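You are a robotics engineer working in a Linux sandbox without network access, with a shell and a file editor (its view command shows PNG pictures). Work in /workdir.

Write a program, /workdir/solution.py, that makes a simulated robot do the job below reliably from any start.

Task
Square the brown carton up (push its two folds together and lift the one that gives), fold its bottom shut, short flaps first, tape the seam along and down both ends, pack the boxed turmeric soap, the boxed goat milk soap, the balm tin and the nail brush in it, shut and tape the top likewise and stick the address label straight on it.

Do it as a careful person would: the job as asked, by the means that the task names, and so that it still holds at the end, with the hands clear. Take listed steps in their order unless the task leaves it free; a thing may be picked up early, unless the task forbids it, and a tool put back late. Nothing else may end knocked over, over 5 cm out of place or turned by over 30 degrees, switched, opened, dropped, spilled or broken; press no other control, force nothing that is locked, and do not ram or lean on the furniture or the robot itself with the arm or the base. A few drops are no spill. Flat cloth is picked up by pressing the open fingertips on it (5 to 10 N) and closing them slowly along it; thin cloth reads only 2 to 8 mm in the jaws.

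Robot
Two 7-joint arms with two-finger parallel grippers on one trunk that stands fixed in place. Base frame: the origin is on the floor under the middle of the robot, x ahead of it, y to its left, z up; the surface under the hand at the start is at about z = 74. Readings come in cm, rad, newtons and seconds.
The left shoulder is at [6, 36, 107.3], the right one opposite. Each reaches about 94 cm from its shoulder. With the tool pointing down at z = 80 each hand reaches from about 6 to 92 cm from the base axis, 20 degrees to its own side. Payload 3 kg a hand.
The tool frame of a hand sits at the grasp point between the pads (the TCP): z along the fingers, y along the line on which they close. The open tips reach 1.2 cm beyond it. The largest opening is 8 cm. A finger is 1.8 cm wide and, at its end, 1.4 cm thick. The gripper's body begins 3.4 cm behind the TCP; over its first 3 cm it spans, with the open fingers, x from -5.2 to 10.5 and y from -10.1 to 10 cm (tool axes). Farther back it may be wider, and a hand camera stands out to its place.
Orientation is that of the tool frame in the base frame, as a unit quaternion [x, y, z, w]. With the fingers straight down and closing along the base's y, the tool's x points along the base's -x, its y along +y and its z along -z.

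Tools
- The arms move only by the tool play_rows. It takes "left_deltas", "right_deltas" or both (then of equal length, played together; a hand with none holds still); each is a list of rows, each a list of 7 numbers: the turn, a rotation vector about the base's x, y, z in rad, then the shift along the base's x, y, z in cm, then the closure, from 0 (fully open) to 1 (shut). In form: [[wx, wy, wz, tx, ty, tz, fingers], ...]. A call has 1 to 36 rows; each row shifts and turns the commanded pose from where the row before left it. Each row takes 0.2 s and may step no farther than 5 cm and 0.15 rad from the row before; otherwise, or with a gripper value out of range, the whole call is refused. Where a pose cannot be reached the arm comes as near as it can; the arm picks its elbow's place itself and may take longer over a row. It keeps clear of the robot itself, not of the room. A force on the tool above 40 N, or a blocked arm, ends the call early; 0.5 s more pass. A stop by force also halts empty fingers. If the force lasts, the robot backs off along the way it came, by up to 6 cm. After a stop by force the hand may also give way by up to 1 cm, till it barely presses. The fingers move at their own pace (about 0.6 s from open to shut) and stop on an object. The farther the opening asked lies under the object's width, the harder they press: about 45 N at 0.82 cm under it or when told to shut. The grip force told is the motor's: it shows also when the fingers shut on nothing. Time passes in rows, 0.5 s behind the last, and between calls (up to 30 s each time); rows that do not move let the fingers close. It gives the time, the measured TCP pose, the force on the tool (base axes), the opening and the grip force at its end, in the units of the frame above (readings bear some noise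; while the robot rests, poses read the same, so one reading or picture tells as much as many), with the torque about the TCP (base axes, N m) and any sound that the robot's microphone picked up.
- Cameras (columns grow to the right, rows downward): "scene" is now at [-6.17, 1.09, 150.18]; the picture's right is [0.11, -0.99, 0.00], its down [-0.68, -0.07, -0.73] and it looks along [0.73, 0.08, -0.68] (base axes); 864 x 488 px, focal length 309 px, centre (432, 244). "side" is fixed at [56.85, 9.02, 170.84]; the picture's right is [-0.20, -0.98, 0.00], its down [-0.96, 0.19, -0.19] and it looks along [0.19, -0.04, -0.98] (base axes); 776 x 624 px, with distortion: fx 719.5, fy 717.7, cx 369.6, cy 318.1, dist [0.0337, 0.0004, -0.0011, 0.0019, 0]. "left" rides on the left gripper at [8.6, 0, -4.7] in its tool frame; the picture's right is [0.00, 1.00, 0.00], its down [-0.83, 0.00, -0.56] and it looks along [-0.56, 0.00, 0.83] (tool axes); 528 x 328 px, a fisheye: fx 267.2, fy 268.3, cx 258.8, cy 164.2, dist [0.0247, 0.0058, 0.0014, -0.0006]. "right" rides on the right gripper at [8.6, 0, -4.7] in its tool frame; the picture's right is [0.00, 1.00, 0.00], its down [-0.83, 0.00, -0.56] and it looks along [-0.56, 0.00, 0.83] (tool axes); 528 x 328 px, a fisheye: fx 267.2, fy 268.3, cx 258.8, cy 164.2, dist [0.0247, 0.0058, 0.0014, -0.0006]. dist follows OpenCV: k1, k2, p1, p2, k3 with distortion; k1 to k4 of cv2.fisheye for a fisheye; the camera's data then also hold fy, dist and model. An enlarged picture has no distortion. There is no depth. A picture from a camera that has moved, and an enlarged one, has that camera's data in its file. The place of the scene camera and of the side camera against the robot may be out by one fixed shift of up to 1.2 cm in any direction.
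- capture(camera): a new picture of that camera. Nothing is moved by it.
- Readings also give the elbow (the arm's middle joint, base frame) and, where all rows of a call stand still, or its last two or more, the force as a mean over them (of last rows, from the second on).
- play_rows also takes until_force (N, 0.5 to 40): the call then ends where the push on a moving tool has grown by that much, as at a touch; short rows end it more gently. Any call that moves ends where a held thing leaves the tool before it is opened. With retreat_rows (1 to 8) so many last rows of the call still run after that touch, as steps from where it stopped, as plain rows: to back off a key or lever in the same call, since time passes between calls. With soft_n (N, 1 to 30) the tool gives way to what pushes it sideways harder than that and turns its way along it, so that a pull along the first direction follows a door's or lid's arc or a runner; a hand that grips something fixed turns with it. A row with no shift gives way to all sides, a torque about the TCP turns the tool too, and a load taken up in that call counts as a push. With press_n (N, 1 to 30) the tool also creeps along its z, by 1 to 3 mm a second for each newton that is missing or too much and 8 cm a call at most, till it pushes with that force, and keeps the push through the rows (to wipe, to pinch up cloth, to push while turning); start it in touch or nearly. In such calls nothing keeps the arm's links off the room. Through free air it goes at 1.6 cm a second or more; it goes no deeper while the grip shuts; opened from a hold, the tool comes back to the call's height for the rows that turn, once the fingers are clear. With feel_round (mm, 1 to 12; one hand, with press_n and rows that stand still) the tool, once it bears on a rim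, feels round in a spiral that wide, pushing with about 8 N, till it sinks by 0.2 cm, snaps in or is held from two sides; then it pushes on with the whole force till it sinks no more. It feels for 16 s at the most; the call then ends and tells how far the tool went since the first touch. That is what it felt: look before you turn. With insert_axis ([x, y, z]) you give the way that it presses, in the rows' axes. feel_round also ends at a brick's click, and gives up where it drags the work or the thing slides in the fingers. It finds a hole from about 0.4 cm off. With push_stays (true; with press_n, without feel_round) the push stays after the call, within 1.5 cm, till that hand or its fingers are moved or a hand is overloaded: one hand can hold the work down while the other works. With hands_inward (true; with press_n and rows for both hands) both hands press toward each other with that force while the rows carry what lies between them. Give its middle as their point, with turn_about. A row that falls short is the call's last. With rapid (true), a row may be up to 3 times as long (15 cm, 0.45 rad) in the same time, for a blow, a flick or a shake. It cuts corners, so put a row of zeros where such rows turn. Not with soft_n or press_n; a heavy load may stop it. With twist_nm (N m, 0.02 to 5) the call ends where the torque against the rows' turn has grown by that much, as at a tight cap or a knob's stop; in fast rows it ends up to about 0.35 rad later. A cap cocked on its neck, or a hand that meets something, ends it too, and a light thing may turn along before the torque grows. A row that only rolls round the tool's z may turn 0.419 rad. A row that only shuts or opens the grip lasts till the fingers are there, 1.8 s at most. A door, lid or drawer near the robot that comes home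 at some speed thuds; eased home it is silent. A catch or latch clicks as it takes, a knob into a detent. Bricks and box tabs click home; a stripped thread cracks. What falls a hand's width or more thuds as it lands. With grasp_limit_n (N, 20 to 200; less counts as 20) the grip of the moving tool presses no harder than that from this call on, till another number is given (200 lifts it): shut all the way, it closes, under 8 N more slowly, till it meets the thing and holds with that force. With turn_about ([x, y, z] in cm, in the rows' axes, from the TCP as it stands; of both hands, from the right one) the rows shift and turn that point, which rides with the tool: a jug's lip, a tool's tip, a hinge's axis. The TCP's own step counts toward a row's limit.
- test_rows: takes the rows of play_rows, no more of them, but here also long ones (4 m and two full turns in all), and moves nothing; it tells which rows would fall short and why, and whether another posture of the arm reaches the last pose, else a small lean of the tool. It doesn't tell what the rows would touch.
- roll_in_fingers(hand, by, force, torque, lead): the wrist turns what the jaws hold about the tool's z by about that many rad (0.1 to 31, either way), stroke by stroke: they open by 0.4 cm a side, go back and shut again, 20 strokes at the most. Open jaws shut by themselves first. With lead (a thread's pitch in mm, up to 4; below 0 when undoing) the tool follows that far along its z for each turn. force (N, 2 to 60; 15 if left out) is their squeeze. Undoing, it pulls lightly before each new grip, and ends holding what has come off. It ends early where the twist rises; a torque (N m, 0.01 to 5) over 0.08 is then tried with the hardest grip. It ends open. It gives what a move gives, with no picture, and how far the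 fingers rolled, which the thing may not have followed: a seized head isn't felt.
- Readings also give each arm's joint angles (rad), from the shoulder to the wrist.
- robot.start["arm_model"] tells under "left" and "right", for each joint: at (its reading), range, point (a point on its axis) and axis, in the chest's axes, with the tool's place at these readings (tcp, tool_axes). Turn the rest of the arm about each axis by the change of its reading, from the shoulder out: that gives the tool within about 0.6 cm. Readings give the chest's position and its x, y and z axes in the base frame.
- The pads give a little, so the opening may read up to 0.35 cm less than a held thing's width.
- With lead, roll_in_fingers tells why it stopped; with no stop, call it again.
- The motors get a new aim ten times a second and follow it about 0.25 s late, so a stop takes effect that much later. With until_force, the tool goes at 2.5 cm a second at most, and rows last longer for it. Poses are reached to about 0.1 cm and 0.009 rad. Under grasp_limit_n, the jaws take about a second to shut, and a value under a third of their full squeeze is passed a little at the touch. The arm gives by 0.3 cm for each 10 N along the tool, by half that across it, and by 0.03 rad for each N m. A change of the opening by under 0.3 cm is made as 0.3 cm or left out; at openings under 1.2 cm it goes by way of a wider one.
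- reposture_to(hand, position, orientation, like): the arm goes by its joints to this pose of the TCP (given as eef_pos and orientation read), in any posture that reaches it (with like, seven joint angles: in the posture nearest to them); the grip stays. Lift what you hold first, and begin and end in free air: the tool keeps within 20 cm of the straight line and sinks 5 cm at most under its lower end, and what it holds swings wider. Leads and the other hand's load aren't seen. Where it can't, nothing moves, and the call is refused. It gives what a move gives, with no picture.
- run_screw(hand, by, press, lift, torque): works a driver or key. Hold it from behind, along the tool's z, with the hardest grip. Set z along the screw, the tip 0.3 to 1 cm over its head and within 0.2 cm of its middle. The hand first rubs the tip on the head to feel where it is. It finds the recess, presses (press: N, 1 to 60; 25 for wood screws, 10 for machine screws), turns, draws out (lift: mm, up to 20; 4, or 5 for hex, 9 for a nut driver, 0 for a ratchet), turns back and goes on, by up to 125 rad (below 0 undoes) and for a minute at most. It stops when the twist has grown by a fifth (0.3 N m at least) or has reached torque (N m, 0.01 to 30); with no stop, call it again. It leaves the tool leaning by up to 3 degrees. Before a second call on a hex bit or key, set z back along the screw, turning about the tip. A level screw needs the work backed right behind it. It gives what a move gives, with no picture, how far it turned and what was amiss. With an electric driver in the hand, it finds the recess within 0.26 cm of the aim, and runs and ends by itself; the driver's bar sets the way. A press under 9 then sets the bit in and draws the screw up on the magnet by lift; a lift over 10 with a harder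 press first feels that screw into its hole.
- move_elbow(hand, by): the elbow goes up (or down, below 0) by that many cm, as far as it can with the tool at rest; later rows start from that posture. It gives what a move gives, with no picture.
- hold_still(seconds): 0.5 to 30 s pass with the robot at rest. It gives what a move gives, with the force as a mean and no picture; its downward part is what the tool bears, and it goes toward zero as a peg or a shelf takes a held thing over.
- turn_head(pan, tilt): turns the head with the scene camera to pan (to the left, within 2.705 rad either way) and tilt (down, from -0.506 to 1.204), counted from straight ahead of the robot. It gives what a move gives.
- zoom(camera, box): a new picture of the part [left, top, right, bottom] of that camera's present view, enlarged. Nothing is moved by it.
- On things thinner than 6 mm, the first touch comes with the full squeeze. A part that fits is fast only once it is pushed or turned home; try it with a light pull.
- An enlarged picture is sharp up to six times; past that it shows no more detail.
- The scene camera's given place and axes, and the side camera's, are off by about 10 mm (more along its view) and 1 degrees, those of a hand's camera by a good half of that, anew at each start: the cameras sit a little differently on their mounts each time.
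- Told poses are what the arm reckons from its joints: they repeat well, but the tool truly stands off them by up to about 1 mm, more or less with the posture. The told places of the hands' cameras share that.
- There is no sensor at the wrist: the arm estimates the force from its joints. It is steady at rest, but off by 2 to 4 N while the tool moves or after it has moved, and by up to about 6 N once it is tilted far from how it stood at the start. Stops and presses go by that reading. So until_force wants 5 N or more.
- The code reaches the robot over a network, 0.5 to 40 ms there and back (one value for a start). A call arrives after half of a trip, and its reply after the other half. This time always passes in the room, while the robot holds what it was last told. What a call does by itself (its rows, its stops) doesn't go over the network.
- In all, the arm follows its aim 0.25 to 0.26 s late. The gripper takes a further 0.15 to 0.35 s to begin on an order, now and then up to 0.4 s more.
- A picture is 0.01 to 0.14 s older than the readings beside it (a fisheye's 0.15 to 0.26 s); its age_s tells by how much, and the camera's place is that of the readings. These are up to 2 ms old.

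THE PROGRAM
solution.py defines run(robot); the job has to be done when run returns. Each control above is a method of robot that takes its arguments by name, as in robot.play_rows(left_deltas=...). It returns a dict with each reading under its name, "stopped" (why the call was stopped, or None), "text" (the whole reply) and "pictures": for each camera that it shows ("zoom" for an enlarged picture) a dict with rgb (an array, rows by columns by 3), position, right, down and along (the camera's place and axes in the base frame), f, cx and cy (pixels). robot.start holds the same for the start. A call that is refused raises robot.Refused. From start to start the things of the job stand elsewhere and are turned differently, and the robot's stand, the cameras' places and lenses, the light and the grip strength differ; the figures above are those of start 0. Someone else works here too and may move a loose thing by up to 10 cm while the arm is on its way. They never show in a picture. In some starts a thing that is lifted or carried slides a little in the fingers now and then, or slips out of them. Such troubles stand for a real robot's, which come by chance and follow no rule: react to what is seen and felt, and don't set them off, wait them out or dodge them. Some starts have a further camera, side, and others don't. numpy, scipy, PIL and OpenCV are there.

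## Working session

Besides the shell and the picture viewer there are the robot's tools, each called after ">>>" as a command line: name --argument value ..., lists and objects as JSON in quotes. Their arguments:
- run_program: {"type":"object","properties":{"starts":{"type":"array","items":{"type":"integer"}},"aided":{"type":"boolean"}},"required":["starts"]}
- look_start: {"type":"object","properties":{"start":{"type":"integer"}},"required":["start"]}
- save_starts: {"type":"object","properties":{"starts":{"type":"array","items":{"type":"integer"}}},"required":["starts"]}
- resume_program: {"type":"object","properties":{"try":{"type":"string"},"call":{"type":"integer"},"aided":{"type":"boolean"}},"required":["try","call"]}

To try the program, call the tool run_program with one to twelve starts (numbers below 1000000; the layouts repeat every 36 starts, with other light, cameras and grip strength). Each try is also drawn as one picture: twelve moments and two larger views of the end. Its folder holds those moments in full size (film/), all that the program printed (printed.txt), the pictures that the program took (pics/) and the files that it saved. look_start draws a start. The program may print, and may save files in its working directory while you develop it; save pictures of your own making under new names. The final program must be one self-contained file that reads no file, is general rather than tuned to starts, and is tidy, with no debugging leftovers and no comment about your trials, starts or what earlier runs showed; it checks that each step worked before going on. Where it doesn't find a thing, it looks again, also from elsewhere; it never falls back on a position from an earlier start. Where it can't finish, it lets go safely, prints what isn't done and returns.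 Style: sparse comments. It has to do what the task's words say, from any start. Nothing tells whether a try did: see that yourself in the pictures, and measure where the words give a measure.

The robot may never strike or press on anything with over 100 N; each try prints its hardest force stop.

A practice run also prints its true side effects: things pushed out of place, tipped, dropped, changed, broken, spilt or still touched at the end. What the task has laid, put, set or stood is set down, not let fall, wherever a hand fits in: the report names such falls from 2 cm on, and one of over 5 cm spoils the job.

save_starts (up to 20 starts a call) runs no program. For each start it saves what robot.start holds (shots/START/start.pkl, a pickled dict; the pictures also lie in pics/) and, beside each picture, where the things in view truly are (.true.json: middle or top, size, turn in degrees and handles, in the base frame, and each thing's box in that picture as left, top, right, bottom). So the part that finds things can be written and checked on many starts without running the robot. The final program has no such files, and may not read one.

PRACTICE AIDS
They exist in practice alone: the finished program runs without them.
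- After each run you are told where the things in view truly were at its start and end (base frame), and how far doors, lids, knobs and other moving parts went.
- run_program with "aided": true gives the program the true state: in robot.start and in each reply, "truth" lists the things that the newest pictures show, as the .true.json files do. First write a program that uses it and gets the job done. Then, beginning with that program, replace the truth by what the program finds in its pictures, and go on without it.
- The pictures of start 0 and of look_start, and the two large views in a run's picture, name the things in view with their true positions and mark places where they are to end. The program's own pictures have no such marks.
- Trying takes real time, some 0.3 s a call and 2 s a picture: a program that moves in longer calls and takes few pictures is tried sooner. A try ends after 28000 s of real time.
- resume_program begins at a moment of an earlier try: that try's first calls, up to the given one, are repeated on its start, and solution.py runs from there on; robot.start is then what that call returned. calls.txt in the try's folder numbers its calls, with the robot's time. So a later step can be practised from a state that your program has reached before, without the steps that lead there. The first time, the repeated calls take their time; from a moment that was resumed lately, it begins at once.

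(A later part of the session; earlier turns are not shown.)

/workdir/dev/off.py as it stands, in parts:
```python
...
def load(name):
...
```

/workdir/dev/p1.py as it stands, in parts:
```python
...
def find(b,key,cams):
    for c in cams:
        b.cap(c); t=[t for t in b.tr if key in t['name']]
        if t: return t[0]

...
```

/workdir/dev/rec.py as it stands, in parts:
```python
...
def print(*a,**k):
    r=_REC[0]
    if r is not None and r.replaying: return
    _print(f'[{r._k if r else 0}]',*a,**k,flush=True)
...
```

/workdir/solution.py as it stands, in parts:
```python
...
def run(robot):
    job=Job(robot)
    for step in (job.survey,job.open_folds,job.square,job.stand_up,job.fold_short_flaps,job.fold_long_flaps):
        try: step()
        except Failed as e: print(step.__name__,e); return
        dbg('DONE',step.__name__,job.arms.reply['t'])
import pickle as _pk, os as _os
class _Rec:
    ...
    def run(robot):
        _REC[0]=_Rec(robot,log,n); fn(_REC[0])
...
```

```bash
cd /workdir && cat dev/mk.sh; cat dev/e5.py; cat dev/kin.py; ls runs/062_start21; tail -50 runs/062_start21/dbg.txt | cut -c1-230
```

```text
#!/bin/bash
# usage: mk.sh files... [@try call]
cd /workdir; F=(); LOG=None; N=0
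while [ $# -gt 0 ]; do case $1 in @*) LOG="'/workdir/runs/${1:1}/log.pkl'"; N=$2; shift;; *) F+=($1);; esac; shift; done
cat "${F[@]}" dev/rec.py > solution.py; echo "run=_wrap(run,$LOG,$N)" >> solution.py; python3 -m py_compile solution.py; rm -rf __pycache__
EDGE=54
def run(robot):
    b=Bot(robot)
    C,ex,ey=start_carton(robot)
    HL=lambda ey:frame(-Z,x=ey); HR=lambda ey:frame(-Z,x=-ey)
    def pts(C,ey,h): return C+5*ey+Z*(2.0+h),C-15*ey+Z*(2.45+h)
    l,r=pts(C,ey,8); b.go(left=(l,HL(ey),1),right=(r,HR(ey),1),w=.14)
    l,r=pts(C,ey,.7); b.go(left=(l,),right=(r,),v=1.5); b.show()
    l,r=pts(C,ey,-.9); b.go(left=(l,),right=(r,),v=.4); b.show()
    C1=A(EDGE+8.2,2,74)
    l,r=pts(C1,Y,-.9); b.go(left=(l,HL(Y)),right=(r,HR(Y)),v=.7); b.show()
    l,r=pts(C1,Y,3); b.go(left=(l,),right=(r,),v=1)
    C,ex,ey,a=lying(b)
    g=.4
    def poses(tl,zl,tr,zr):
        RL=rot(ex,-tl)@HL(ey); RR=rot(ex,tr)@HR(ey)
        el=C+11*ey; el[2]=zl; er=C-26*ey; er[2]=zr
        return el-RL@A(-.9,0,1.2),RL,er-RR@A(-.9,0,1.2),RR
    pl,RL,pr,RR=poses(8,74.28,-8,74.6)
    b.go(left=[(pl+ey+3*Z,RL,g),(pl+ey+.5*Z,),(pl+ey,)],right=[(pr-ey+3*Z,RR,g),(pr-ey+.5*Z,),(pr-ey,)],v=1.5); b.show()
    pl,RL,pr,RR=poses(8,74.28,8,74.82)
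    b.go(left=(pl+.6*ey,RL),right=(pr-.6*ey,RR),v=1)
    b.go(left=(pl-.4*ey,),right=(pr+.4*ey,),v=.3)
    for o in (.5,.8,1.1,1.4,1.7):
        b.go(left=(pl-o*ey,),right=(pr+o*ey+1.5*Z,),v=.3); _,_,_,a=lying(b,o)
        if a>4: break
    def at(a): t=np.radians(a); return (pr+ey*(15-15*np.cos(t))+Z*(15*np.sin(t)-.52+.4),)
    b.go(left=(pl-.1*ey,),right=[(at(8)[0]+.3*ey,)],v=.5)
    b.go(right=[at(x) for x in range(12,53,4)],v=1.1); lying(b,'top')
    b.last=robot.hold_still(seconds=6); lying(b,'held')
    b.go(right=[at(x) for x in range(48,19,-4)]+[(at(18)[0]-2*ey,)],v=1.1)
    b.go(left=[(pl+.7*ey+2*Z,),(pl+4*ey+22*Z,)],right=[(at(18)[0]-3*ey+3*Z,),(A(50,-20,98),)])
    C,ex,ey,a=lying(b,'rel')
    M=C-11*ey+.35*Z
    def pinch(a,back=0,s=4.0):
        t=np.radians(a); u=-ey*np.cos(t)+Z*np.sin(t); n=np.cross(ex,-u)
        n=ey*np.sin(t)+Z*np.cos(t)
        return (M+s*u-.175*n-ex*(12.2-1.0+back),frame(ex,x=u))
    p,R=pinch(a,5)
    b.repo('right',p+A(0,-3,17),pinch(60)[1],like=[0.78,0.6,0.06,2.48,-2.31,1.66,0.4]); b.show(); print(b.q('right'))
    b.go(right=[(p+8*Z,R),(p,R,.7)],w=.14); b.show(); print(b.q('right'))
    b.go(right=pinch(a),v=1); b.cap('right'); b.go(right=(None,None,1)); b.show()
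    b.go(right=[pinch(x) for x in np.linspace(a,90,12)],w=.12); lying(b,90); print(b.q('right'))
    b.go(right=[pinch(x) for x in np.linspace(90,133,8)],w=.12); lying(b,133); print(b.q('right'),b.last['right_ft_torque'],b.last['right_width'])
    b.last=robot.hold_still(seconds=12); lying(b,'held')
    sh=lambda x,dy:(pinch(x)[0]+dy*ey,pinch(x)[1])
    b.go(right=[pinch(x) for x in np.linspace(133,90,8)]+[sh(90,-3)],w=.1,v=1); state(b,'back')
    b.go(right=(None,None,.6))
    p,R=sh(90,-3); b.go(right=(p-4.5*ex,),left=(A(48,36,105),)); C,ex,ey,a=lying(b,'out')
    R=frame(ex,x=-ey); p=C-11.0*ex+15.5*Z
    b.go(right=[(p-4.5*ex,R,.5)],w=.14); b.go(right=(p,),v=1.2); b.go(right=(None,None,1)); b.show(); print(b.q('right'))
    Cc=C+7.85*Z; off=R.T@(Cc-p); R0=R
    def hold(c,Q): return (c-Q@R0@off,Q@R0)
    G1=A(66,-3,86.3)
    W=[hold(Cc+4*Z,np.eye(3))]+[hold(Cc+(G1-Cc)*u+Z*(4+4*np.sin(np.pi*u)),rot(Z,-110*u**2)@rot(Y,90*u)) for u in np.linspace(0,1,13)[1:]]
    b.go(right=W,v=2,w=.12); state(b,'air'); print(b.q('right'),b.last['right_elbow'])
    Q=rot(Z,-110)@rot(Y,90)
    b.go(right=[hold(G1+1.2*Z,Q),hold(G1+.1*Z,Q)],v=.7); b.show()
    b.go(right=(None,None,.5)); b.go(right=(b.p['right']+A(0,0,5),))
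    G,u,v=standing(b,'free')
    zh=86.4+4.45
    def tip(H,n,side,a,h):
        y=rot(Z,-15*side)@n; R=frame(-Z,x=rot(Z,-90*side)@y); p=H+a*n-5.3*y; p[2]=zh+h+1.2
        return (p,R,0)
    for side in (-1,1):
        n=side*u; H=G-11.2*n+zh*Z; R=frame(-Z,x=-v)
        def at(f,r=7.3): t=np.radians(f); return (H+r*np.cos(t)*Z+7.5*np.sin(t)*n+1.2*Z,R,1)
        b.go(right=[(b.p['right']*A(1,1,0)+102*Z,),at(0,9.5)],w=.14); b.go(right=at(0,7.25),v=.6); b.show()
        for W in ((5,10,15,20),(30,40,50,60,68)):
            b.go(right=[at(f) for f in W],v=.7); state(b,W[-1])
        b.go(right=[(b.p['right']+4*Z,),tip(H,n,side,3.9,6.5)],v=2,w=.14); state(b,'let')
        for h in (1.5,-1.6):
            b.go(right=tip(H,n,side,3.9,h),v=.8); state(b,h)
        b.last=robot.hold_still(seconds=3)
        b.go(right=tip(H,n,side,3.9,9),v=1.5); G,u,v=standing(b,'up')
    b.go(right=(A(60,-25,104),))
    b.look('scene',G1,30)
    def str_(H,n,side,a,h,w,sw=20):
        y=rot(Z,-sw*side)@n; x=rot(Z,-90*side)@y; R=frame(-Z,x=x); p=H+a*n-w/2*y-1.0*x; p[2]=zh+h+1.2
        return (p,R,1-w/8)
    def ang(k):
        T,_=state(b,quiet=True); return T[k+' bottom flap']['now'] if k+' bottom flap' in T else None
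    for side,k,tests in ((1,'right',((2.6,-1.6,8,20),(2.6,-2.6,6,2),(2.6,-2.6,6,15))),(-1,'left',((2.0,-3.2,5,1),(2.0,-3.2,5,5),(1.4,-3.4,3.6,5)))):
        n=side*u; H=G-11.2*n+zh*Z
        b.go(right=[(b.p['right']*A(1,1,0)+102*Z,),str_(H,n,side,2.6,9,8)],w=.14)
        for a,h,w,t in tests:
            b.go(right=[str_(H,n,side,2.6,0,8),str_(H,n,side,a,h,w)],v=1); m=ang(k); F=b.force('right')
            b.last=robot.hold_still(seconds=t)
            b.go(right=[str_(H,n,side,2.6,0,8),str_(H,n,side,2.6,4,8)],v=1.5); print(k,a,h,w,t,'max',m,F,'rest',ang(k))
        b.go(right=str_(H,n,side,2.6,9,8)); G,u,v=standing(b,'up')
def clasp(G,a,pitch,half,gam=45):
    f=np.cross(a,Z); t,g=np.radians([pitch,gam]); w=-Z*np.cos(t)+f*np.sin(t); o={}
    for h,s in (('left',1),('right',-1)):
        R=frame(-s*a*np.cos(g)+w*np.sin(g),x=s*a*np.sin(g)+w*np.cos(g)); o[h]=(G+s*a*half-R@A(-.9,0,1.2),R)
    return o
import numpy as np, pickle
from scipy.spatial.transform import Rotation as Rot
def rv2m(v):
    t=np.sqrt(v@v)
    if t<1e-12: return np.eye(3)
    k=v/t; K=np.array([[0,-k[2],k[1]],[k[2],0,-k[0]],[-k[1],k[0],0]])
    return np.eye(3)+np.sin(t)*K+(1-np.cos(t))*K@K
def m2rv(R):
    v=np.array([R[2,1]-R[1,2],R[0,2]-R[2,0],R[1,0]-R[0,1]])/2; s=np.sqrt(v@v); c=(np.trace(R)-1)/2
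    if s<1e-6: return v if c>0 else Rot.from_matrix(R).as_rotvec()
    return v/s*np.arctan2(s,c)
class Arm:
    def __init__(s,m,chest=(0,0,107.3)):
        s.at=np.array(m['at']); s.lim=np.array(m['range']); s.pt=np.array(m['point'])+chest
        s.ax=np.array(m['axis']); s.ax/=np.linalg.norm(s.ax,axis=1)[:,None]
        s.tcp=np.array(m['tcp'])+chest; s.R0=Rot.from_matrix(np.array(m['tool_axes']).T).as_matrix()
    def fk(s,q):
        R=np.eye(3); t=np.zeros(3); P=np.zeros((7,3)); Ax=np.zeros((7,3))
        for i in range(7):
            P[i]=R@s.pt[i]+t; Ax[i]=R@s.ax[i]
            Q=rv2m(s.ax[i]*(q[i]-s.at[i])); t=R@(s.pt[i]-Q@s.pt[i])+t; R=R@Q
        return R@s.tcp+t,R@s.R0,P,Ax
    def ik(s,p,R,q,n=60,null=0.0,pref=None):
        q=np.array(q,float); mid=s.lim.mean(1); half=(s.lim[:,1]-s.lim[:,0])/2
        for it in range(n):
            t,Q,P,Ax=s.fk(q)
            e=np.r_[(p-t)/30,m2rv(R@Q.T)]
            J=np.vstack([np.cross(Ax,t-P).T/30,Ax.T])
            en=np.linalg.norm(e)
            if en<3e-4 and (null==0 or it>n*0.6): break
            Ji=J.T@np.linalg.inv(J@J.T+(1e-3+0.02*min(en,1)**2)*np.eye(6))
            dq=Ji@e
            if null and it<n*0.6:
                u=(q-mid)/half; g=-u**5*2 if pref is None else pref-q
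                dq+=null*(g-Ji@(J@g))
            dq*=min(1,0.4/max(np.abs(dq).max(),1e-9))
            q=np.clip(q+dq,s.lim[:,0],s.lim[:,1])
        t,Q,P,Ax=s.fk(q)
        return q,np.linalg.norm(p-t)+30*np.linalg.norm(m2rv(R@Q.T))
    def margin(s,q):
        m=np.minimum(q-s.lim[:,0],s.lim[:,1]-q); m[3]=min(q[3]-0.467,s.lim[3,1]-q[3]); return m
def arms(st=None):
    if st is None: st=pickle.load(open('/workdir/shots/0/start.pkl','rb'))
    return {h:Arm(st['arm_model'][h]) for h in ('left','right')}
def follow(arm,q,poses,null=0.15,step=6):
    """walks poses [(p,R)], gives list of (q,err)"""
    out=[]; p0,R0=arm.fk(q)[:2]
    for p,R in [x[:2] for x in poses]:
        rv=m2rv(R@R0.T); n=int(max(np.linalg.norm(p-p0)/step,np.linalg.norm(rv)/0.25))+1; worst=0; mm=9
        for k in range(1,n+1):
            q,e=arm.ik(p0+(p-p0)*k/n,rv2m(rv*k/n)@R0,q,n=20,null=null); worst=max(worst,e); mm=min(mm,arm.margin(q).min())
        out.append((q,worst,mm)); p0,R0=p,R
    return out
def report(arm,q,poses,tag=''):
    o=follow(arm,q,poses)
    for i,(q,e,m) in enumerate(o):
        P=arm.fk(q)[2]; print(tag,i,q.round(2),'err %.1f marg %.2f'%(e,m),'elb',P[3].round(0),'wr',P[5].round(0))
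    return o[-1][0]
calls.txt
dbg.txt
film
film.png
log.pkl
pics
printed.txt
solution.py
[49]   go open_folds:663 t53.4 l [62.24 14.78 75.36] F[-2 22  4] w4.81 r [ 62.89 -24.06  77.45] F[  1 -21   0] w4.79
[50]   go open_folds:664 t54.3 l [62.2  14.91 75.36] F[0 6 2] w4.81 r [ 62.85 -23.92  77.81] F[  1 -11  -2] w4.79
[51]   go open_folds:665 t57.0 r [ 62.77 -18.45  87.53] F[ 1 -4 -1] w4.79
[53]   go open_folds:667 t66.2 r [ 62.79 -25.32  80.33] F[1 0 0] w4.79
[54]   go open_folds:668 t67.3 l [62.13 15.52 77.27] F[-2  0 -1] w4.81 r [ 62.79 -26.31  83.75] F[1 0 0] w4.79
[55]   go open_folds:669 t68.8 l [62.09 15.54 91.97] F[ 1 -1 -3] w4.81 r [ 62.79 -26.31  91.85] F[ 1  0 -2] w4.79
[56]   go find_lying:579 t70.6 l [ 60.11  13.71 102.88] F[ 2 -1 -1] w0.0 r [ 60.34 -13.87 102.84] F[ 2 -2  0] w0.0
[59] SEE find_lying:579 lying [62.29  2.54  0.87 20.91] 0.94 | TRUE mid [62.4  -4.4  76.95] front [62.3, 2.6, 74.2] yaw -89.0 tilt 0 th 20.1 kB0 kT0 fB0 fT0 lB0 lT0 rB-0 rT-0
[59] DONE open_folds 71.6
[61]   go square:690 t78.2 l [ 54.04  35.96 103.95] F[ 3 -1  0] w8.01 r [ 46.28 -12.44  75.61] F[ 0 -4  2] w2.81
[62]   go square:691 t79.7 r [ 51.3  -12.36  75.64] F[ 0 -4  3] w2.81
[63]   go square:692 t80.8 r [ 51.29 -12.36  75.63] F[ 0 -3  5] w0.32
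[64]   go square:697 t85.3 r [51.17 -5.93 77.36] F[ 0 -5  3] w0.32
[66]   go square:699 t102.0 r [ 51.18 -11.73  78.39] F[ 0 -2  2] w0.32
[67]   go square:702 t104.1 r [ 46.22 -11.84  78.35] F[ 1 -3  2] w3.23
[68]   go view_end:710 t106.6 l [ 60.38  10.99 105.99] F[ 1 -2  0] w0.0
[70] SEE view_end:710 lying [62.12 -0.39  1.14 90.18] 0.98 | TRUE mid [62.1  -0.35 81.85] front [62.1, -0.4, 74.2] yaw -89.0 tilt 0 th 90.0 kB0 kT0 fB0 lB0 lT0 rB0 rT-0
[70] DONE square 107.6
[71]   go stand_up:720 t110.4 l [ 54.05  35.97 103.95] F[ 2 -1 -1] w8.01 r [46.58 -0.65 89.51] F[ 0 -3  1] w4.03
[72]   go stand_up:721 t111.7 r [51.03 -0.57 89.48] F[-2 -2  2] w4.03
[73]   go stand_up:722 t112.8 r [51.04 -0.57 89.52] F[-1 -3  3] w0.32
[74]   go stand_up:729 t113.9 r [51.03 -0.59 92.44] F[ 1 -3  0] w0.34
[75]   go stand_up:737 t121.0 r [ 63.   -11.32 100.27] F[ 2 -2  0] w0.34
[76]   go stand_up:738 t122.6 r [ 63.04 -11.31  97.61] F[ 0 -2  5] w0.32
[77]   go stand_up:739 t124.7 r [ 63.03 -11.32  97.61] F[ 1 -2  1] w4.05
[78]   go stand_up:740 t125.8 l [ 54.07  35.94 105.35] F[ 0  0 -1] w8.01 r [ 63.02 -11.32 105.35] F[ 2 -3 -2] w4.05
[79]   go find_box:589 t128.9 l [ 68.2    4.34 107.37] F[2 0 0] w0.0 r [ 62.66 -12.43 107.31] F[ 1 -1  0] w0.0
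[82] SEE find_box:589 standing [ 65.73  -4.05 -17.86  92.71  -0.15  -0.33  -0.14   1.37] 0.88 | TRUE mid [65.65 -4.1  86.4 ] front [68.4, 3.1, 86.4] yaw 162.0 tilt 90 th 87.0 kB-0 kT-0 fB0 fT0 lB0 rB0
[82] DONE stand_up 129.9
[83]   go fold_short_flaps:777 t132.1 l [ 64.91  19.26 107.37] F[2 1 1] w0.0 r [ 76.26  -7.52 101.02] F[ 0  0 -1] w0.0
[84]   go fold_short_flaps:778 t137.8 r [69.64 -5.32 94.89] F[ 2 -1  3] w0.0
[86]   go fold_short_flaps:780 t140.4 r [ 69.59  -5.38 103.36] F[ 1  0 -1] w0.0
[87]   go fold_short_flaps:777 t142.4 l [ 64.83  19.27 107.39] F[ 2 -1  1] w0.0 r [ 54.84  -0.65 101.05] F[ 0 -1  0] w0.0
[88]   go fold_short_flaps:778 t148.1 r [61.58 -2.81 94.95] F[ 1 -2  5] w0.0
[90]   go fold_short_flaps:780 t150.7 r [ 61.51  -2.81 103.37] F[ 1  0 -2] w0.0
[91]   go find_box:589 t153.2 l [ 68.45   4.32 107.33] F[ 1 -2 -2] w0.0 r [ 62.82 -12.45 107.37] F[2 0 1] w0.0
[94] SEE find_box:589 standing [ 65.9   -4.12 -17.89  92.29  34.83  35.05   0.91   0.68] 0.88 | TRUE mid [65.85 -4.15 86.4 ] front [68.5, 3.1, 86.4] yaw 162.0 tilt 90 th 87.5 kB-0 kT0 fB0 fT2 lB36 rB35
[95]   go fold_short_flaps:784 t156.5 l [ 62.28   2.62 104.7 ] F[ 1 -1 -2] w7.96 r [ 70.69 -10.56 104.67] F[ 2  0 -2] w8.01 >> left hand out of reach, approached as far as the arm can: row 3 (row 3: the arm would meet the other ar
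[96]   go fold_short_flaps:785 t157.8 l [52.75  0.09 98.28] F[2 0 0] w7.96 r [78.89 -8.22 99.59] F[2 0 0] w8.01
[97]   go fold_short_flaps:787 t163.2 l [52.8   0.13 87.11] F[ 3 -2  0] w8.01 r [78.81 -8.21 88.34] F[-2  0  4] w8.01
[99]   go fold_short_flaps:789 t170.2 l [ 53.4   -0.03 100.82] F[ 1 -1  0] w7.96 r [ 78.36  -8.08 102.09] F[ 1  1 -2] w8.01
[100]   go find_box:589 t174.0 l [ 68.58   4.24 107.4 ] F[ 1 -2 -3] w0.0 r [ 63.3  -12.31 107.38] F[ 0 -1 -2] w0.0
[103] SEE find_box:589 standing [ 65.88  -4.2  -17.38  90.67  82.63  79.13   0.45   0.63] 0.92 | TRUE mid [65.85 -4.25 86.4 ] front [68.2, 3.1, 86.4] yaw 163.0 tilt 90 th 89.0 kB-0 kT1 fB-0 fT1 lB94 lT-0 rB93
[103] DONE fold_short_flaps 175.0
[104]   go fold_long_flaps:799 t177.2 l [ 69.27  12.08 103.04] F[ 1  2 -5] w4.76 r [ 59.31 -19.46 102.97] F[ 0 -3  1] w4.78 >> the left forearm leant on something, up to 32 N stopped in row 8 (left hand): the arm was blocked; the 
[105]   go fold_long_flaps:801 t184.9 l [64.98  0.33 92.98] F[ 0 -2  4] w4.76 r [62.75 -7.59 92.91] F[-1 -3  6] w4.78 >> the left forearm leant on something, up to 13 N
[107]   go fold_long_flaps:803 t191.9 l [ 67.53   8.42 100.81] F[-1  1 -4] w4.76 r [ 60.12 -16.09 100.74] F[-1 -2  0] w4.78 >> the left forearm leant on something, up to 28 N
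[108]   go find_box:589 t192.7 l [ 67.37   8.41 100.84] F[ 0  1 -3] w0.53 r [ 60.08 -16.1  100.79] F[-2 -3  0] w0.02 >> the left forearm leant on something, up to 31 N stopped in row 2 (left hand): the arm was blocked (forearm on 
[111] SEE find_box:589 standing [ 65.82  -4.24 -17.31  90.61  82.63  78.72  49.01  50.1 ] 0.91 | TRUE mid [65.8 -4.3 86.4] front [68.1, 3.0, 86.4] yaw 163.0 tilt 90 th 89.1 kB51 kT1 fB50 fT1 lB94 rB93 rT-0
[111] DONE fold_long_flaps 193.7
```

View /workdir/start0/pics/000_scene.png

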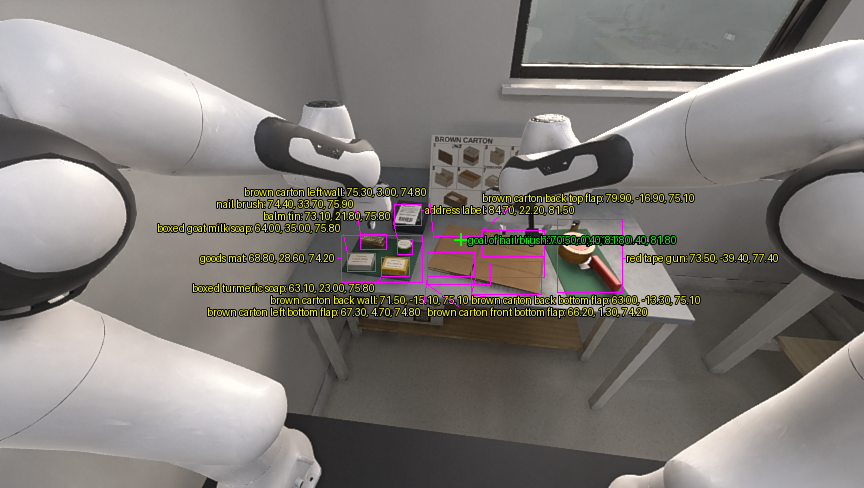

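```bash
cd /workdir && cat > dev/elb.py <<'E'
import sys,pickle,numpy as np
np.set_printoptions(precision=2,suppress=True,linewidth=200)
def logs(n):
    f=open(f'/workdir/runs/{n}/log.pkl','rb'); L=[]
    while True:
        try: L.append(pickle.load(f))
        except EOFError: return L
if __name__=='__main__':
    L=logs(sys.argv[1]); h=sys.argv[2]; a,b=int(sys.argv[3]),int(sys.argv[4]); last=None
    for i,(n,kw,r) in enumerate(L[1:],1):
        if a<=i<=b and isinstance(r,dict) and h+'_elbow' in r:
            e=np.array(r[h+'_elbow'])
            if last is None or np.abs(e-last).max()>2:
                print(i,n[:5],np.round(r[h+'_eef_pos']),'elb',e.round(),np.array(r[h+'_joint angles'])); last=e
E
python3 dev/elb.py 062_start21 left 0 200; echo; python3 dev/elb.py 062_start8 left 95 200
```

```text
1 play_ [ 56.  30. 106.] elb [ 13.  35. 139.] [ 0.05 -0.03  0.07  2.1   0.02  1.24  0.11]
7 play_ [67. 21. 98.] elb [ 23.  32. 135.] [0.19 0.33 0.03 1.88 0.09 0.93 1.65]
11 play_ [69. 16. 92.] elb [ 34.  31. 123.] [ 0.1   0.82  0.25  1.21 -0.05  1.56  0.33]
15 play_ [67. 35. 98.] elb [ 23.  38. 135.] [-0.33  0.3   0.39  1.93 -0.25  0.95 -1.29]
19 play_ [57. 29. 91.] elb [ 20.  35. 137.] [-0.15  0.2   0.39  2.25 -0.53  0.89 -0.88]
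27 play_ [68. 29. 90.] elb [ 31.  35. 128.] [-0.03  0.62  0.23  1.58 -0.26  1.29 -0.23]
31 play_ [ 67.   8. 100.] elb [ 28.  30. 130.] [ 0.13  0.55  0.42  1.49 -0.34  1.29 -0.59]
35 play_ [69.  7. 84.] elb [ 34.  31. 124.] [ 0.04  0.81  0.46  1.57 -0.44  0.87 -0.9 ]
39 play_ [69.  7. 77.] elb [ 36.  30. 120.] [ 0.09  0.94  0.41  1.53 -0.48  0.77 -0.88]
41 play_ [63.  8. 76.] elb [ 34.  31. 124.] [ 0.07  0.79  0.4   1.84 -0.52  0.59 -0.78]
42 play_ [62.  8. 82.] elb [ 31.  32. 127.] [ 0.02  0.67  0.46  1.89 -0.45  0.69 -0.82]
43 play_ [ 60.  11. 100.] elb [ 22.  32. 135.] [ 0.03  0.31  0.48  1.85 -0.28  1.16 -0.59]
47 play_ [62. 16. 75.] elb [ 33.  36. 125.] [-0.15  0.75  0.44  2.01 -0.39  0.43 -1.02]
55 play_ [62. 16. 92.] elb [ 25.  37. 134.] [-0.32  0.4   0.67  2.07 -0.17  0.71 -1.13]
56 play_ [ 60.  14. 103.] elb [ 21.  33. 136.] [-0.13  0.26  0.6   1.87 -0.28  1.2  -0.63]
61 play_ [ 54.  36. 104.] elb [  9.  34. 140.] [-0.36 -0.17  0.35  2.34  0.07  0.96 -0.06]
68 play_ [ 60.  11. 106.] elb [ 19.  33. 137.] [-0.14  0.2   0.61  1.89 -0.13  1.1  -0.88]
71 play_ [ 54.  36. 104.] elb [  9.  34. 140.] [-0.37 -0.17  0.36  2.34  0.08  0.96 -0.06]
79 play_ [ 68.   4. 107.] elb [ 28.  31. 131.] [ 0.03  0.55  0.59  1.38 -0.31  1.31 -1.25]
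83 play_ [ 65.  19. 107.] elb [ 20.  35. 136.] [-0.26  0.23  0.58  1.81 -0.14  1.15 -1.52]
91 play_ [ 68.   4. 107.] elb [ 29.  31. 130.] [ 0.02  0.56  0.62  1.37 -0.33  1.31 -1.24]
95 play_ [ 62.   3. 105.] elb [ 23.  32. 135.] [-0.05  0.34  0.66  1.79 -0.29  0.97 -1.16]
96 play_ [53.  0. 98.] elb [ 17.  31. 137.] [ 0.    0.16  0.66  2.24 -0.42  0.51 -0.9 ]
97 play_ [53.  0. 87.] elb [ 24.  29. 133.] [ 0.18  0.41  0.43  2.22 -0.81  0.33 -0.58]
99 play_ [ 53.  -0. 101.] elb [ 16.  31. 138.] [-0.01  0.13  0.67  2.21 -0.34  0.57 -0.97]
100 play_ [ 69.   4. 107.] elb [ 33.  36. 126.] [-0.3   0.85  1.22  1.33 -0.79  1.47 -1.03]
104 play_ [ 69.  12. 103.] elb [ 33.  51. 117.] [-0.78  1.22  1.47  1.59 -0.46  1.18 -1.32]
105 play_ [65.  0. 93.] elb [ 36.  48. 112.] [-0.64  1.38  1.35  1.71 -0.51  0.84 -1.28]
107 play_ [ 68.   8. 101.] elb [ 34.  52. 115.] [-0.78  1.29  1.46  1.68 -0.43  1.05 -1.32]

95 play_ [ 54.  36. 105.] elb [  9.  33. 140.] [-0.54 -0.21  0.52  2.32  0.13  1.   -0.1 ]
96 play_ [ 68.   4. 107.] elb [ 29.  32. 130.] [-0.08  0.61  0.76  1.37 -0.41  1.33 -1.2 ]
100 play_ [ 65.  19. 107.] elb [ 21.  37. 136.] [-0.45  0.27  0.8   1.8  -0.21  1.16 -1.47]
108 play_ [ 69.   4. 107.] elb [ 29.  32. 130.] [-0.05  0.61  0.73  1.34 -0.41  1.34 -1.2 ]
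112 play_ [ 62.   2. 104.] elb [ 24.  33. 135.] [-0.18  0.39  0.83  1.8  -0.39  0.97 -1.08]
113 play_ [53. -0. 98.] elb [ 19.  32. 137.] [-0.15  0.21  0.82  2.21 -0.51  0.54 -0.83]
114 play_ [53. -0. 87.] elb [ 26.  30. 133.] [ 0.07  0.45  0.55  2.18 -0.92  0.38 -0.51]
116 play_ [ 54.  -1. 101.] elb [ 18.  32. 137.] [-0.15  0.17  0.82  2.17 -0.43  0.59 -0.9 ]
117 play_ [ 69.   4. 107.] elb [ 30.  31. 129.] [-0.03  0.62  0.7   1.32 -0.39  1.35 -1.2 ]
121 play_ [68.  6. 97.] elb [ 33.  43. 124.] [-0.52  0.86  0.99  1.67  0.27  0.94 -1.75]
122 play_ [66.  0. 93.] elb [ 35.  41. 122.] [-0.4   0.93  0.97  1.69  0.26  0.8  -1.74]
124 play_ [ 68.   9. 101.] elb [ 32.  44. 126.] [-0.57  0.82  1.02  1.64  0.28  1.02 -1.74]
125 play_ [ 69.   4. 107.] elb [ 30.  31. 129.] [ 0.01  0.61  0.66  1.31 -0.37  1.34 -1.2 ]
```

```bash
cd /workdir && cat runs/062_start21/printed.txt | head -30; ls runs | head -70 | tr '\n' ' '; python3 - <<'E'
import pickle,numpy as np
st=pickle.load(open('/workdir/shots/0/start.pkl','rb'))
print(st['arm_model']['left'])
E
```

```text
003_start0 004_start0 005_start0 006_start0 007_start0 008_start14 009_start14 010_start14 011_start26 012_start26 013_start26 014_start26 015_start26 016_start26 017_start26 018_start26 019_start26 020_start26 021_start26 022_start26 023_start26 024_start26 025_start26 026_start26 027_start26 028_start26 029_start26 030_start26 031_start26 032_start26 033_start26 034_start26 035_start26 036_start26 037_start26 038_start26 039_start26 040_start26 041_start26 042_start26 043_start26 044_start26 045_start26 046_start26 047_start26 048_start26 049_start26 050_start26 051_start26 052_start26 053_start26 054_start26 055_start26 056_start26 057_start26 058_start26 059_start26 060_start26 061_start0 061_start13 061_start17 061_start21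 061_start26 061_start3 061_start30 061_start8 062_start21 062_start8 {'at': [0.07051, -0.20926, 0.08273, 2.41554, 0.02129, 0.9355, 0.13928], 'range': [[-2.86234, 2.86234], [-1.72788, 1.72788], [-2.86234, 2.86234], [0.10472, 3.03687], [-2.86234, 2.86234], [-0.57596, 3.12414], [-3.64774, 2.07694]], 'point': [[6.0, 36.0, 0.0], [6.0, 36.0, 0.0], [-0.55, 36.46, 30.91], [7.43, 35.22, 32.62], [42.85, 30.09, 16.44], [42.85, 30.09, 16.44], [51.56, 28.87, 5.74]], 'axis': [[0.0, 0.0, -1.0], [0.0705, 0.9975, 0.0], [0.2072, -0.0146, -0.9782], [0.1509, 0.9884, 0.0172], [-0.7967, 0.1113, 0.594], [0.1384, 0.9904, 0.0], [0.0006, -0.0001, 1.0]], 'slides': [False, False, False, False, False, False, False], 'tcp': [51.55, 28.87, -4.26], 'tool_axes': [[-1.0, -0.0005, 0.0006], [-0.0005, 1.0, 0.0001], [-0.0006, 0.0001, -1.0]]}
```

```bash
cd /workdir && grep -l "corner F" runs/*/printed.txt | tail -4; f=$(grep -l "corner F" runs/*/printed.txt | tail -1); grep -E " F \[|handle|heard|stopped|reach" $f | cut -c1-200 | tail -60
```

```text
runs/045_start26/printed.txt
runs/046_start26/printed.txt
runs/047_start26/printed.txt
runs/056_start26/printed.txt
[55] grip t 364.9 | l [62.66 23.73 76.41] F [-0.2  1.7  0.5] w 5.6 
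[57] over t 370.6 | l [65.29 -6.39 88.93] F [-1.3  2.   0. ] w 5.6 
[58] down t 376.1 | l [65.24 -6.36 76.55] F [-1.8  0.  -0.4] w 5.6 
[59] flush t 377.5 | l [64.94 -7.52 76.63] F [-1.7  3.7  0.7] w 5.6 
[68] grip t 390.0 | l [64.34 35.66 76.32] F [-1.   0.5  0.7] w 5.6 
[70] over t 396.5 | l [65.06 -7.19 88.9 ] F [-1.5  1.4 -0.1] w 5.6 
[71] down t 401.0 | l [65.07 -7.13 79.21] F [-0.3  2.7  1.2] w 5.6 
[72] flush t 402.3 | l [64.68 -8.2  79.14] F [-2.1  4.2 -2.2] w 5.6 
[82] grip t 419.4 | l [72.41 21.81 76.64] F [-0.4  0.3 -3.1] w 5.25 
[84] over t 425.3 | l [66.97 -1.31 88.78] F [-1.1  0.8 -0.1] w 5.24 
[85] down t 430.5 | l [67.09 -1.21 77.26] F [-1.1  2.7  5.2] w 5.24 
[95] grip t 446.1 | l [74.52 33.65 76.54] F [-0.5  2.6  1.9] w 3.63 
[97] over t 452.4 | l [65.18 -7.07 88.73] F [-1.1  1.5  0.1] w 3.58 
[98] down t 456.7 | l [65.1  -7.09 81.92] F [-0.6  1.2  3.9] w 3.56 
[146] grip handle [ 4.16 -0.04 -0.25] centre [-5.23  1.73 -0.25] 2.18 39.8 [1.8 1.8 0.8] [-0.03, 0.32, 0.01]
[150] there handle [ 4.05 -0.05 -0.24] centre [-5.21  1.69 -0.17] 2.2 40.3 [-3.9  3.8 -2.4] [-0.41, -0.04, -0.63]
[152] by F [-4.43  2.37 -1.6 ] M -0.05 w 2.2 Fl [-2.65  0.18 21.  ] None None [90, 90, 91, 90] [76.9, 108.4] []
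[155] 13 F [-4.91  3.69 -3.9 ] M 0.08 w 2.2 Fl [-2.56  0.2  21.1 ] None None [90, 90, 91, 90] [76.9, 108.5] []
[157] 12.6 F [-4.22  2.02 -2.8 ] M 0.10 w 2.2 Fl [-2.84  0.12 21.3 ] None None [90, 90, 91, 90] [76.9, 108.5] []
[159] 12.3 F [-4.55  2.44 -1.4 ] M 0.08 w 2.2 Fl [-2.21  0.09 20.7 ] None None [90, 90, 91, 90] [76.9, 108.4] []
[161] 12 F [-3.46  2.65 -3.  ] M -0.01 w 2.2 Fl [-2.68  0.27 21.  ] None None [90, 90, 91, 90] [77.0, 108.5] []
[163] 11.7 F [ 0.92  2.97 -3.9 ] M -0.59 w 2.2 Fl [-3.12  0.35 21.2 ] None None [90, 90, 91, 90] [77.1, 108.4] []
[165] top F [-0.81  3.93 -2.1 ] M -0.64 w 2.2 Fl [-2.24  0.19 20.8 ] None None [90, 90, 91, 90] [81.1, 112.4] []
[166]    >> heard: rip
[167] corner F [-5.    2.21  5.7 ] M 0.23 w 2.2 Fl [-1.55 -0.03 20.7 ] None None [90, 90, 91, 90] [83.8, 114.7] []
[168]    >> heard: rip
[169] 8 F [-4.4   0.82  9.3 ] M 0.03 w 2.2 Fl [-2.71  0.37 21.3 ] None None [90, 90, 91, 90] [83.9, 114.9] []
[170]    >> heard: rip
[171] 6 F [-1.61  3.08 10.2 ] M 0.14 w 2.2 Fl [-1.96 -0.04 20.6 ] None None [90, 90, 91, 90] [83.9, 115.0] []
[173] lifted F [-1.77  2.92 10.7 ] M 0.21 w 2.2 Fl [-1.1  0.2 -2.9] None None [90, 90, 91, 90] [83.9, 114.9] []
[175] side F [-2.98  3.51 11.1 ] M 0.35 w 2.2 Fl [-2.96  2.69  1.5 ] None None [90, 91, 90] [83.9, 114.9] []
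[178] pressed F [-2.61  4.04  9.9 ] M 0.32 w 2.2 Fl [-8.09  1.74 20.3 ] None None [90, 90, 90] [83.9, 114.9] []
[179]    >> heard: rip, rip
[180] 0 F [-2.82  2.94  6.9 ] M -0.02 w 2.2 Fl [-7.63  1.56 20.1 ] None None [90, 90, 90] [83.7, 116.1] []
[181]    >> heard: rip, rip
[182] -5 F [-5.44  3.02  7.3 ] M -0.23 w 2.2 Fl [-8.49  2.04 21.  ] None None [90, 90, 90] [83.6, 116.7] []
[183]    >> heard: rip, rip
[184] -10 F [-3.19  3.87  5.6 ] M -0.50 w 2.18 Fl [-7.23  1.26 19.9 ] None None [90, 90, 90] [83.5, 116.3] []
[188] corner F [-3.52  5.02 -1.2 ] M 0.20 w 2.2 Fl [-8.02  1.86 20.5 ] None None [90, 90, 90] [81.5, 107.0] []
[190] -13.1 F [-4.91  4.42 -2.8 ] M 0.16 w 2.2 Fl [-7.5   1.49 20.  ] None None [90, 90, 90] [81.6, 107.0] []
[192] -12.8 F [-4.59  4.4  -2.6 ] M 0.21 w 2.2 Fl [-7.75  1.63 20.4 ] None None [90, 90, 90] [81.5, 107.1] []
[193]    >> heard: rip
[194] -12.5 F [-7.54  3.45 -2.1 ] M 0.54 w 2.2 Fl [-6.02  0.67 19.5 ] None None [90, 90, 90] [81.4, 107.1] []
[196] -12.3 F [-9.8   4.06 -1.2 ] M 0.67 w 2.2 Fl [-4.53  0.57 18.7 ] None None [90, 90, 90] [81.2, 107.1] []
[197]    >> heard: rip
[198] -4 F [-9.99  2.55 -1.4 ] M 0.62 w 2.21 Fl [-4.7   0.42 19.1 ] None None [90, 90, 90] [78.2, 104.1] []
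[199]    >> heard: snap, rip
[200] -7 F [-9.25  2.86 -1.  ] M 0.66 w 2.21 Fl [-4.95  0.56 19.4 ] None None [90, 90, 90] [75.2, 101.1] []
[204] 40 F [-5.68  3.47 -3.8 ] M 0.14 w 2.21 Fl [-4.88  0.68 19.1 ] None None [90, 90] [75.4, 104.9] []
[206] 44 F [-5.32  2.22 -2.1 ] M 0.36 w 2.21 Fl [-4.81  0.81 19.1 ] None None [90, 90] [75.3, 105.8] []
[208] 47 F [-5.83  2.18 -2.9 ] M 0.30 w 2.21 Fl [-4.88  0.68 19.3 ] None None [90, 90] [75.4, 106.5] []
[210] 50 F [-11.05   2.97  -1.1 ] M 0.70 w 2.21 Fl [-4.22  0.56 18.8 ] None None [90, 90] [75.4, 107.2] []
[212] 53 F [-16.99   3.03   2.9 ] M 0.81 w 2.21 Fl [-0.38 -0.11 16.9 ] None None [90, 90] [75.5, 107.7] []
[214] away F [-4.03  2.07 -2.2 ] M 0.11 w 2.21 Fl [-1.08 -0.21 17.4 ] None None [90, 90] [76.4, 108.6] []
[215]    >> heard: snap
```

```bash
cd /workdir && sed -n '/^def label/,$p' runs/060_start26/solution.py | sed -n 1,110p | grep -v "^import\|^class\|^    \"\"\"" | head -75; cat runs/060_start26/printed.txt | cut -c1-200 | tail -20
```

```text
[3] [-2.3 -1.7 -1.8]
[4] [-1.2 -1.3 -3.2]
[6] [-1.  -2.5 -2.7] 0.03
[12] laid [ 0.51  0.02 76.8 ] -103.0 0 [75.2, 78.3] [-1.6 -0.7 -0.5] [-2.6  0.  -0.6] 0.03
[13] [ 0.25  0.8   0.14  1.66  0.62  0.7  -3.1 ]
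[16] pressed [ 0.51  0.02 76.7 ] -103.0 0 [75.2, 78.3] [ 1.9 -1.8 -4.2] [-9.9 -1.3 17.7] 0.03
[19] open [ 0.61  0.04 76.7 ] -103.0 0 [75.2, 78.2] [-2.7 -1.4 -2.8] [-6.2 -0.4 16.2] 2.05
[22] 1 [ 0.39  0.09 76.5 ] -103.0 0 [75.2, 77.8] [-0.4 -0.1 -2.4] [-5.6 -0.5 15.8] 2.05
[25] 2 [ 0.1   0.02 75.4 ] -103.0 0 [75.2, 75.5] [-0.4 -2.5 -3.1] [-5.3 -0.3 15.7] 2.05
[28] 3 [ 0.1   0.02 75.4 ] -103.0 0 [75.2, 75.5] [-0.3 -2.1 -3. ] [-5.2 -0.2 15.8] 2.05
[31] 5 [ 0.1   0.02 75.4 ] -103.0 0 [75.2, 75.5] [-1.1 -2.4 -2.5] [-5.1  0.2 16.5] 2.05
[34] up [ 0.1   0.02 75.4 ] -103.0 0 [75.2, 75.5] [ 0.  -1.  -3.4] [-4.2  0.7 15.7] 2.05
[37] off [ 0.1   0.02 75.3 ] -102.0 0 [75.2, 75.4] [-0.2 -1.6 -2.6] [-1.   1.  -0.8] 2.05
[41] 0 [ 0.07  0.12 75.3 ] -103.0 0 [75.2, 75.3] [-1.9  0.4 -2. ] [-5.4 -1.2 12.4] 2.05
[46] -3.8 [ 0.07  0.12 75.2 ] -103.0 0 [75.2, 75.3] [-2.  -0.5 -0.3] [-4.9 -4.1 14.4] 2.05
[50] end [ 0.07  0.12 75.3 ] -103.0 0 [75.2, 75.3] [ 0.1 -2.  -0.7] [-0.7  0.1  0.3] 2.05
```

```bash
cd /workdir && for r in 058 059 060; do echo == $r; python3 - <<E
import re
s=open('/workdir/runs/${r}_start26/solution.py').read()
i=s.rfind('\ndef run(robot):\n    b=Bot'); j=s.find('import pickle as _pk')
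print(s[i:j])
E
done; cat runs/059_start26/printed.txt | cut -c1-200 | tail -20
```

```text
== 058

def run(robot):
    b=Bot(robot); t=[t for t in robot.start['truth'] if 'label' in t['name']][0]; c=A(*t['centre'])
    e=rot(Z,t['yaw']+90)@X; E=c-5.7*e; u=rot(Z,-13)@X; v=np.cross(Z,u); G=A(64.5,-3,0)
    T=lambda a,h,w=0:G+a*u+w*v+(75.1+h)*Z
    def hand(tip,e,phi,g):
        k=np.radians(phi); R=frame(e*np.cos(k)-Z*np.sin(k),x=-np.cross(Z,e)); return (tip-1.2*R[:,2],R,g)
    def see(tag):
        b.zoom('right',[170,60,350,240]); t=[t for t in b.tr if 'address' in t['name']]; t=t[0] if t else find(b,'address',('side','scene','left'))
        if t: d=A(*t['centre'])-G; print(tag,A(d@u,d@v,d[2]),t['yaw'],t['tilt'],t['foot_top_z'],b.force('left'),b.last['left_width'])
    b.go(left=[(A(60,26,102),frame(-Z,x=-Y))],right=[(A(58,-34,100),frame(-Z,x=Y))],w=.14)
    k=np.radians(55); R=frame(v*np.sin(k)-Z*np.cos(k),x=v*np.cos(k)+Z*np.sin(k))
    b.go(left=[hand(E-4*e+8*Z,e,48,.6),hand(E-2*e+.6*Z,e,48,.6)],w=.14)
    b.go(left=hand(E+1.3*e+.7*Z,e,48,.6),v=.7); b.go(left=(None,None,1)); print(b.force('left'))
    b.go(left=[hand(E+d*e+h*Z,e,48,1) for d,h in ((1.6,1.5),(2.5,4),(3,7),(2,10),(-4,14))],v=.8)
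    b.go(left=hand(T(-1,14),u,40,1),v=2)
    k=np.radians(88); R=frame(v*np.sin(k)-Z*np.cos(k),x=v*np.cos(k)+Z*np.sin(k))
    b.go(right=(T(-1,5,-24),R),w=.14)
    b.go(left=[hand(T(a,h),u,phi,1) for a,h,phi in ((-1,8,45),(-1.5,6.5,45),(-3,4,47),(-4.1,1.5,50))],v=.6); see('laid')
    p=b.p['left']; y=b.R['left'][:,1]; y=y*np.sign(y[2])
    b.go(left=[(p+.5*y,None,.87),(p+y,None,.75)],v=.3); see('open')
    for d in (1,2,3,5):
        b.go(left=(p+y-d*u+.15*d*Z,),v=.4); see(d)
    b.go(left=(p+y-6*u+8*Z,)); see('up')

== 059

def run(robot):
    b=Bot(robot); t=[t for t in robot.start['truth'] if 'label' in t['name']][0]; c=A(*t['centre'])
    e=rot(Z,t['yaw']+90)@X; E=c-5.7*e; u=rot(Z,-13)@X; v=np.cross(Z,u); G=A(64.5,-5,0)
    T=lambda a,h,w=0:G+a*u+w*v+(75.1+h)*Z
    def hand(tip,e,phi,g):
        k=np.radians(phi); R=frame(e*np.cos(k)-Z*np.sin(k),x=-np.cross(Z,e)); return (tip-1.2*R[:,2],R,g)
    def see(tag):
        b.zoom('left',[170,100,350,280]); b.zoom('right',[170,100,350,280]); t=[t for t in b.tr if 'address' in t['name']]; t=t[0] if t else find(b,'address',('side','scene','left'))
        if t: d=A(*t['centre'])-G; print(tag,A(d@u,d@v,d[2]),t['yaw'],t['tilt'],t['foot_top_z'],b.force('left'),b.force('right'),b.last['left_width'])
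    b.go(left=[(A(60,26,102),frame(-Z,x=-Y))],right=[(A(58,-30,100),frame(-Z,x=-Y)),(A(62,-26,100),frame(-Z,x=X))],w=.14)
    b.go(left=[hand(E-4*e+8*Z,e,48,.6),hand(E-2*e+.6*Z,e,48,.6)],w=.14)
    b.go(left=hand(E+1.3*e+1.1*Z,e,48,.6),v=.7); b.go(left=(None,None,1)); print(b.force('left'))
    b.go(left=[hand(E+d*e+h*Z,e,48,1) for d,h in ((1.6,1.8),(2.5,4),(3,7),(2,10),(-4,14))],v=.8)
    b.go(left=hand(T(-1,14),u,40,1),v=2)
    b.go(left=[hand(T(a,h),u,phi,1) for a,h,phi in ((-1,8,45),(-1.5,6.5,45),(-3,4,47),(-3.6,2.05,47))],v=.6); see('laid')
    R=frame(unit(-Z+.5*v-.2*u),x=u)
    def press(a,h,w=0): return (T(a,h+.7,w)-1.2*R[:,2],R,1)
    b.go(right=[press(8,8,-8),press(4.2,3)],w=.14); print(b.q('right'))
    b.go(right=press(4.2,-.7),v=.5); see('pressed')
    p=b.p['left']; y=b.R['left'][:,1]; y=y*np.sign(y[2])
    b.go(left=[(p+.5*y,None,.87),(p+y,None,.75)],v=.3); see('open')
    for d in (1,2,3,5):
        b.go(left=(p+y-d*u+.1*d*Z,),v=.4); see(d)
    b.go(left=(p+y-8*u+8*Z+8*v,)); see('up')
    b.go(right=press(4.2,2),v=1); see('off')
    R=frame(-Z,x=u)
    for a in (0,-3.8):
        b.go(right=[press(a,2),press(a,.5)],v=1); b.go(right=press(a,-1.1),v=.5); see(a); b.go(right=press(a,2),v=1)
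    b.go(right=press(0,10)); see('end')

== 060

def run(robot):
    b=Bot(robot); t=[t for t in robot.start['truth'] if 'label' in t['name']][0]; c=A(*t['centre'])
    e=rot(Z,t['yaw']+90)@X; E=c-5.7*e; u=rot(Z,-13)@X; v=np.cross(Z,u); G=A(64.5,-5,0)
    T=lambda a,h,w=0:G+a*u+w*v+(75.1+h)*Z
    def hand(tip,e,phi,g):
        k=np.radians(phi); R=frame(e*np.cos(k)-Z*np.sin(k),x=-np.cross(Z,e)); return (tip-1.2*R[:,2],R,g)
    def see(tag):
        b.zoom('left',[170,100,350,280]); b.zoom('right',[170,100,350,280]); t=[t for t in b.tr if 'address' in t['name']]; t=t[0] if t else find(b,'address',('side','scene','left'))
        if t: d=A(*t['centre'])-G; print(tag,A(d@u,d@v,d[2]),t['yaw'],t['tilt'],t['foot_top_z'],b.force('left'),b.force('right'),b.last['left_width'])
    b.go(left=[(A(60,26,102),frame(-Z,x=-Y))],right=[(A(58,-30,100),frame(-Z,x=-Y)),(A(62,-26,100),frame(-Z,x=X))],w=.14)
    b.go(left=[hand(E-4*e+8*Z,e,44,.6),hand(E-2*e+.2*Z,e,44,.6)],w=.14)
    b.go(left=hand(E+1.55*e+.2*Z,e,44,.6),v=.7); print(b.force('left'))
    b.go(left=[hand(E+1.55*e+.2*Z,e,44,.8)]*3+[hand(E+1.9*e+1.3*Z,e,44,.8)],v=.4); print(b.force('left'))
    b.go(left=hand(E+2*e+1.7*Z,e,44,1)); b.go(left=(None,None,1)); print(b.force('left'),b.last['left_width'])
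    b.go(left=[hand(E+d*e+h*Z,e,44,1) for d,h in ((2.7,4),(3,7),(2,10),(-4,14))],v=.8); b.cap('left')
    b.go(left=hand(T(-1,14),u,40,1),v=2)
    b.go(left=[hand(T(a,h),u,phi,1) for a,h,phi in ((-1,8,45),(-1.5,6.5,45),(-3,4,47),(-3.6,2.05,47))],v=.6); see('laid')
    R=frame(unit(-Z+.5*v-.2*u),x=u)
    def press(a,h,w=0): return (T(a,h+.7,w)-1.2*R[:,2],R,1)
    b.go(right=[press(8,8,-8),press(4.2,3)],w=.14); print(b.q('right'))
    b.go(right=press(4.2,-.7),v=.5); see('pressed')
    p=b.p['left']; y=b.R['left'][:,1]; y=y*np.sign(y[2])
    b.go(left=[(p+.5*y,None,.87),(p+y,None,.75)],v=.3); see('open')
    for d in (1,2,3,5):
        b.go(left=(p+y-d*u+.1*d*Z,),v=.4); see(d)
    b.go(left=(p+y-8*u+8*Z+8*v,)); see('up')
    b.go(right=press(4.2,2),v=1); see('off')
    R=frame(-Z,x=u)
    for a in (0,-3.8):
        b.go(right=[press(a,2),press(a,.5)],v=1); b.go(right=press(a,-1.1),v=.5); see(a); b.go(right=press(a,2),v=1)
    b.go(right=press(0,10)); see('end')

[4] [-3.  -2.5 -2. ]
[9] laid [16.77 32.71 81.5 ] -93.0 0 [81.4, 81.6] [-1.2 -1.9 -2.6] [0.1 1.5 0. ] 0.0
[10] [ 0.22  0.8   0.17  1.66  0.59  0.69 -3.09]
[13] pressed [16.77 32.71 81.5 ] -93.0 0 [81.4, 81.6] [ 0.9 -2.1 -2.2] [-4.2  1.2 13.6] 0.0
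[16] open [16.77 32.71 81.5 ] -93.0 0 [81.4, 81.6] [-1.2 -0.8 -2.4] [-3.6  1.5 13.2] 2.0
[19] 1 [16.77 32.71 81.5 ] -93.0 0 [81.4, 81.6] [-0.3 -0.7 -1.4] [-3.5  1.4 13.4] 2.0
[22] 2 [16.77 32.71 81.5 ] -93.0 0 [81.4, 81.6] [ 0.7 -0.7 -2.7] [-3.5  1.3 13.5] 2.0
[25] 3 [16.77 32.71 81.5 ] -93.0 0 [81.4, 81.6] [-0.4 -2.2 -1.7] [-3.   1.5 13.1] 2.0
[28] 5 [16.77 32.71 81.5 ] -93.0 0 [81.4, 81.6] [ 1.2 -3.1 -3. ] [-3.1  1.5 13.4] 2.0
[31] up [16.77 32.71 81.5 ] -93.0 0 [81.4, 81.6] [-0.1 -2.  -2.4] [-4.   1.3 13.9] 2.0
[34] off [16.77 32.71 81.5 ] -93.0 0 [81.4, 81.6] [-0.8 -1.6 -2.9] [-0.6  2.9 -1. ] 2.0
[38] 0 [16.77 32.71 81.5 ] -93.0 0 [81.4, 81.6] [-0.2  0.5 -2.1] [-5.7 -3.4 13.3] 2.0
[43] -3.8 [16.77 32.71 81.5 ] -93.0 0 [81.4, 81.6] [-2.  -1.3 -1.9] [-4.6 -1.4 11.8] 2.0
[47] end [16.77 32.71 81.5 ] -93.0 0 [81.4, 81.6] [-2.3  0.  -2.3] [-2.  -0.5 -0.1] 2.0
```

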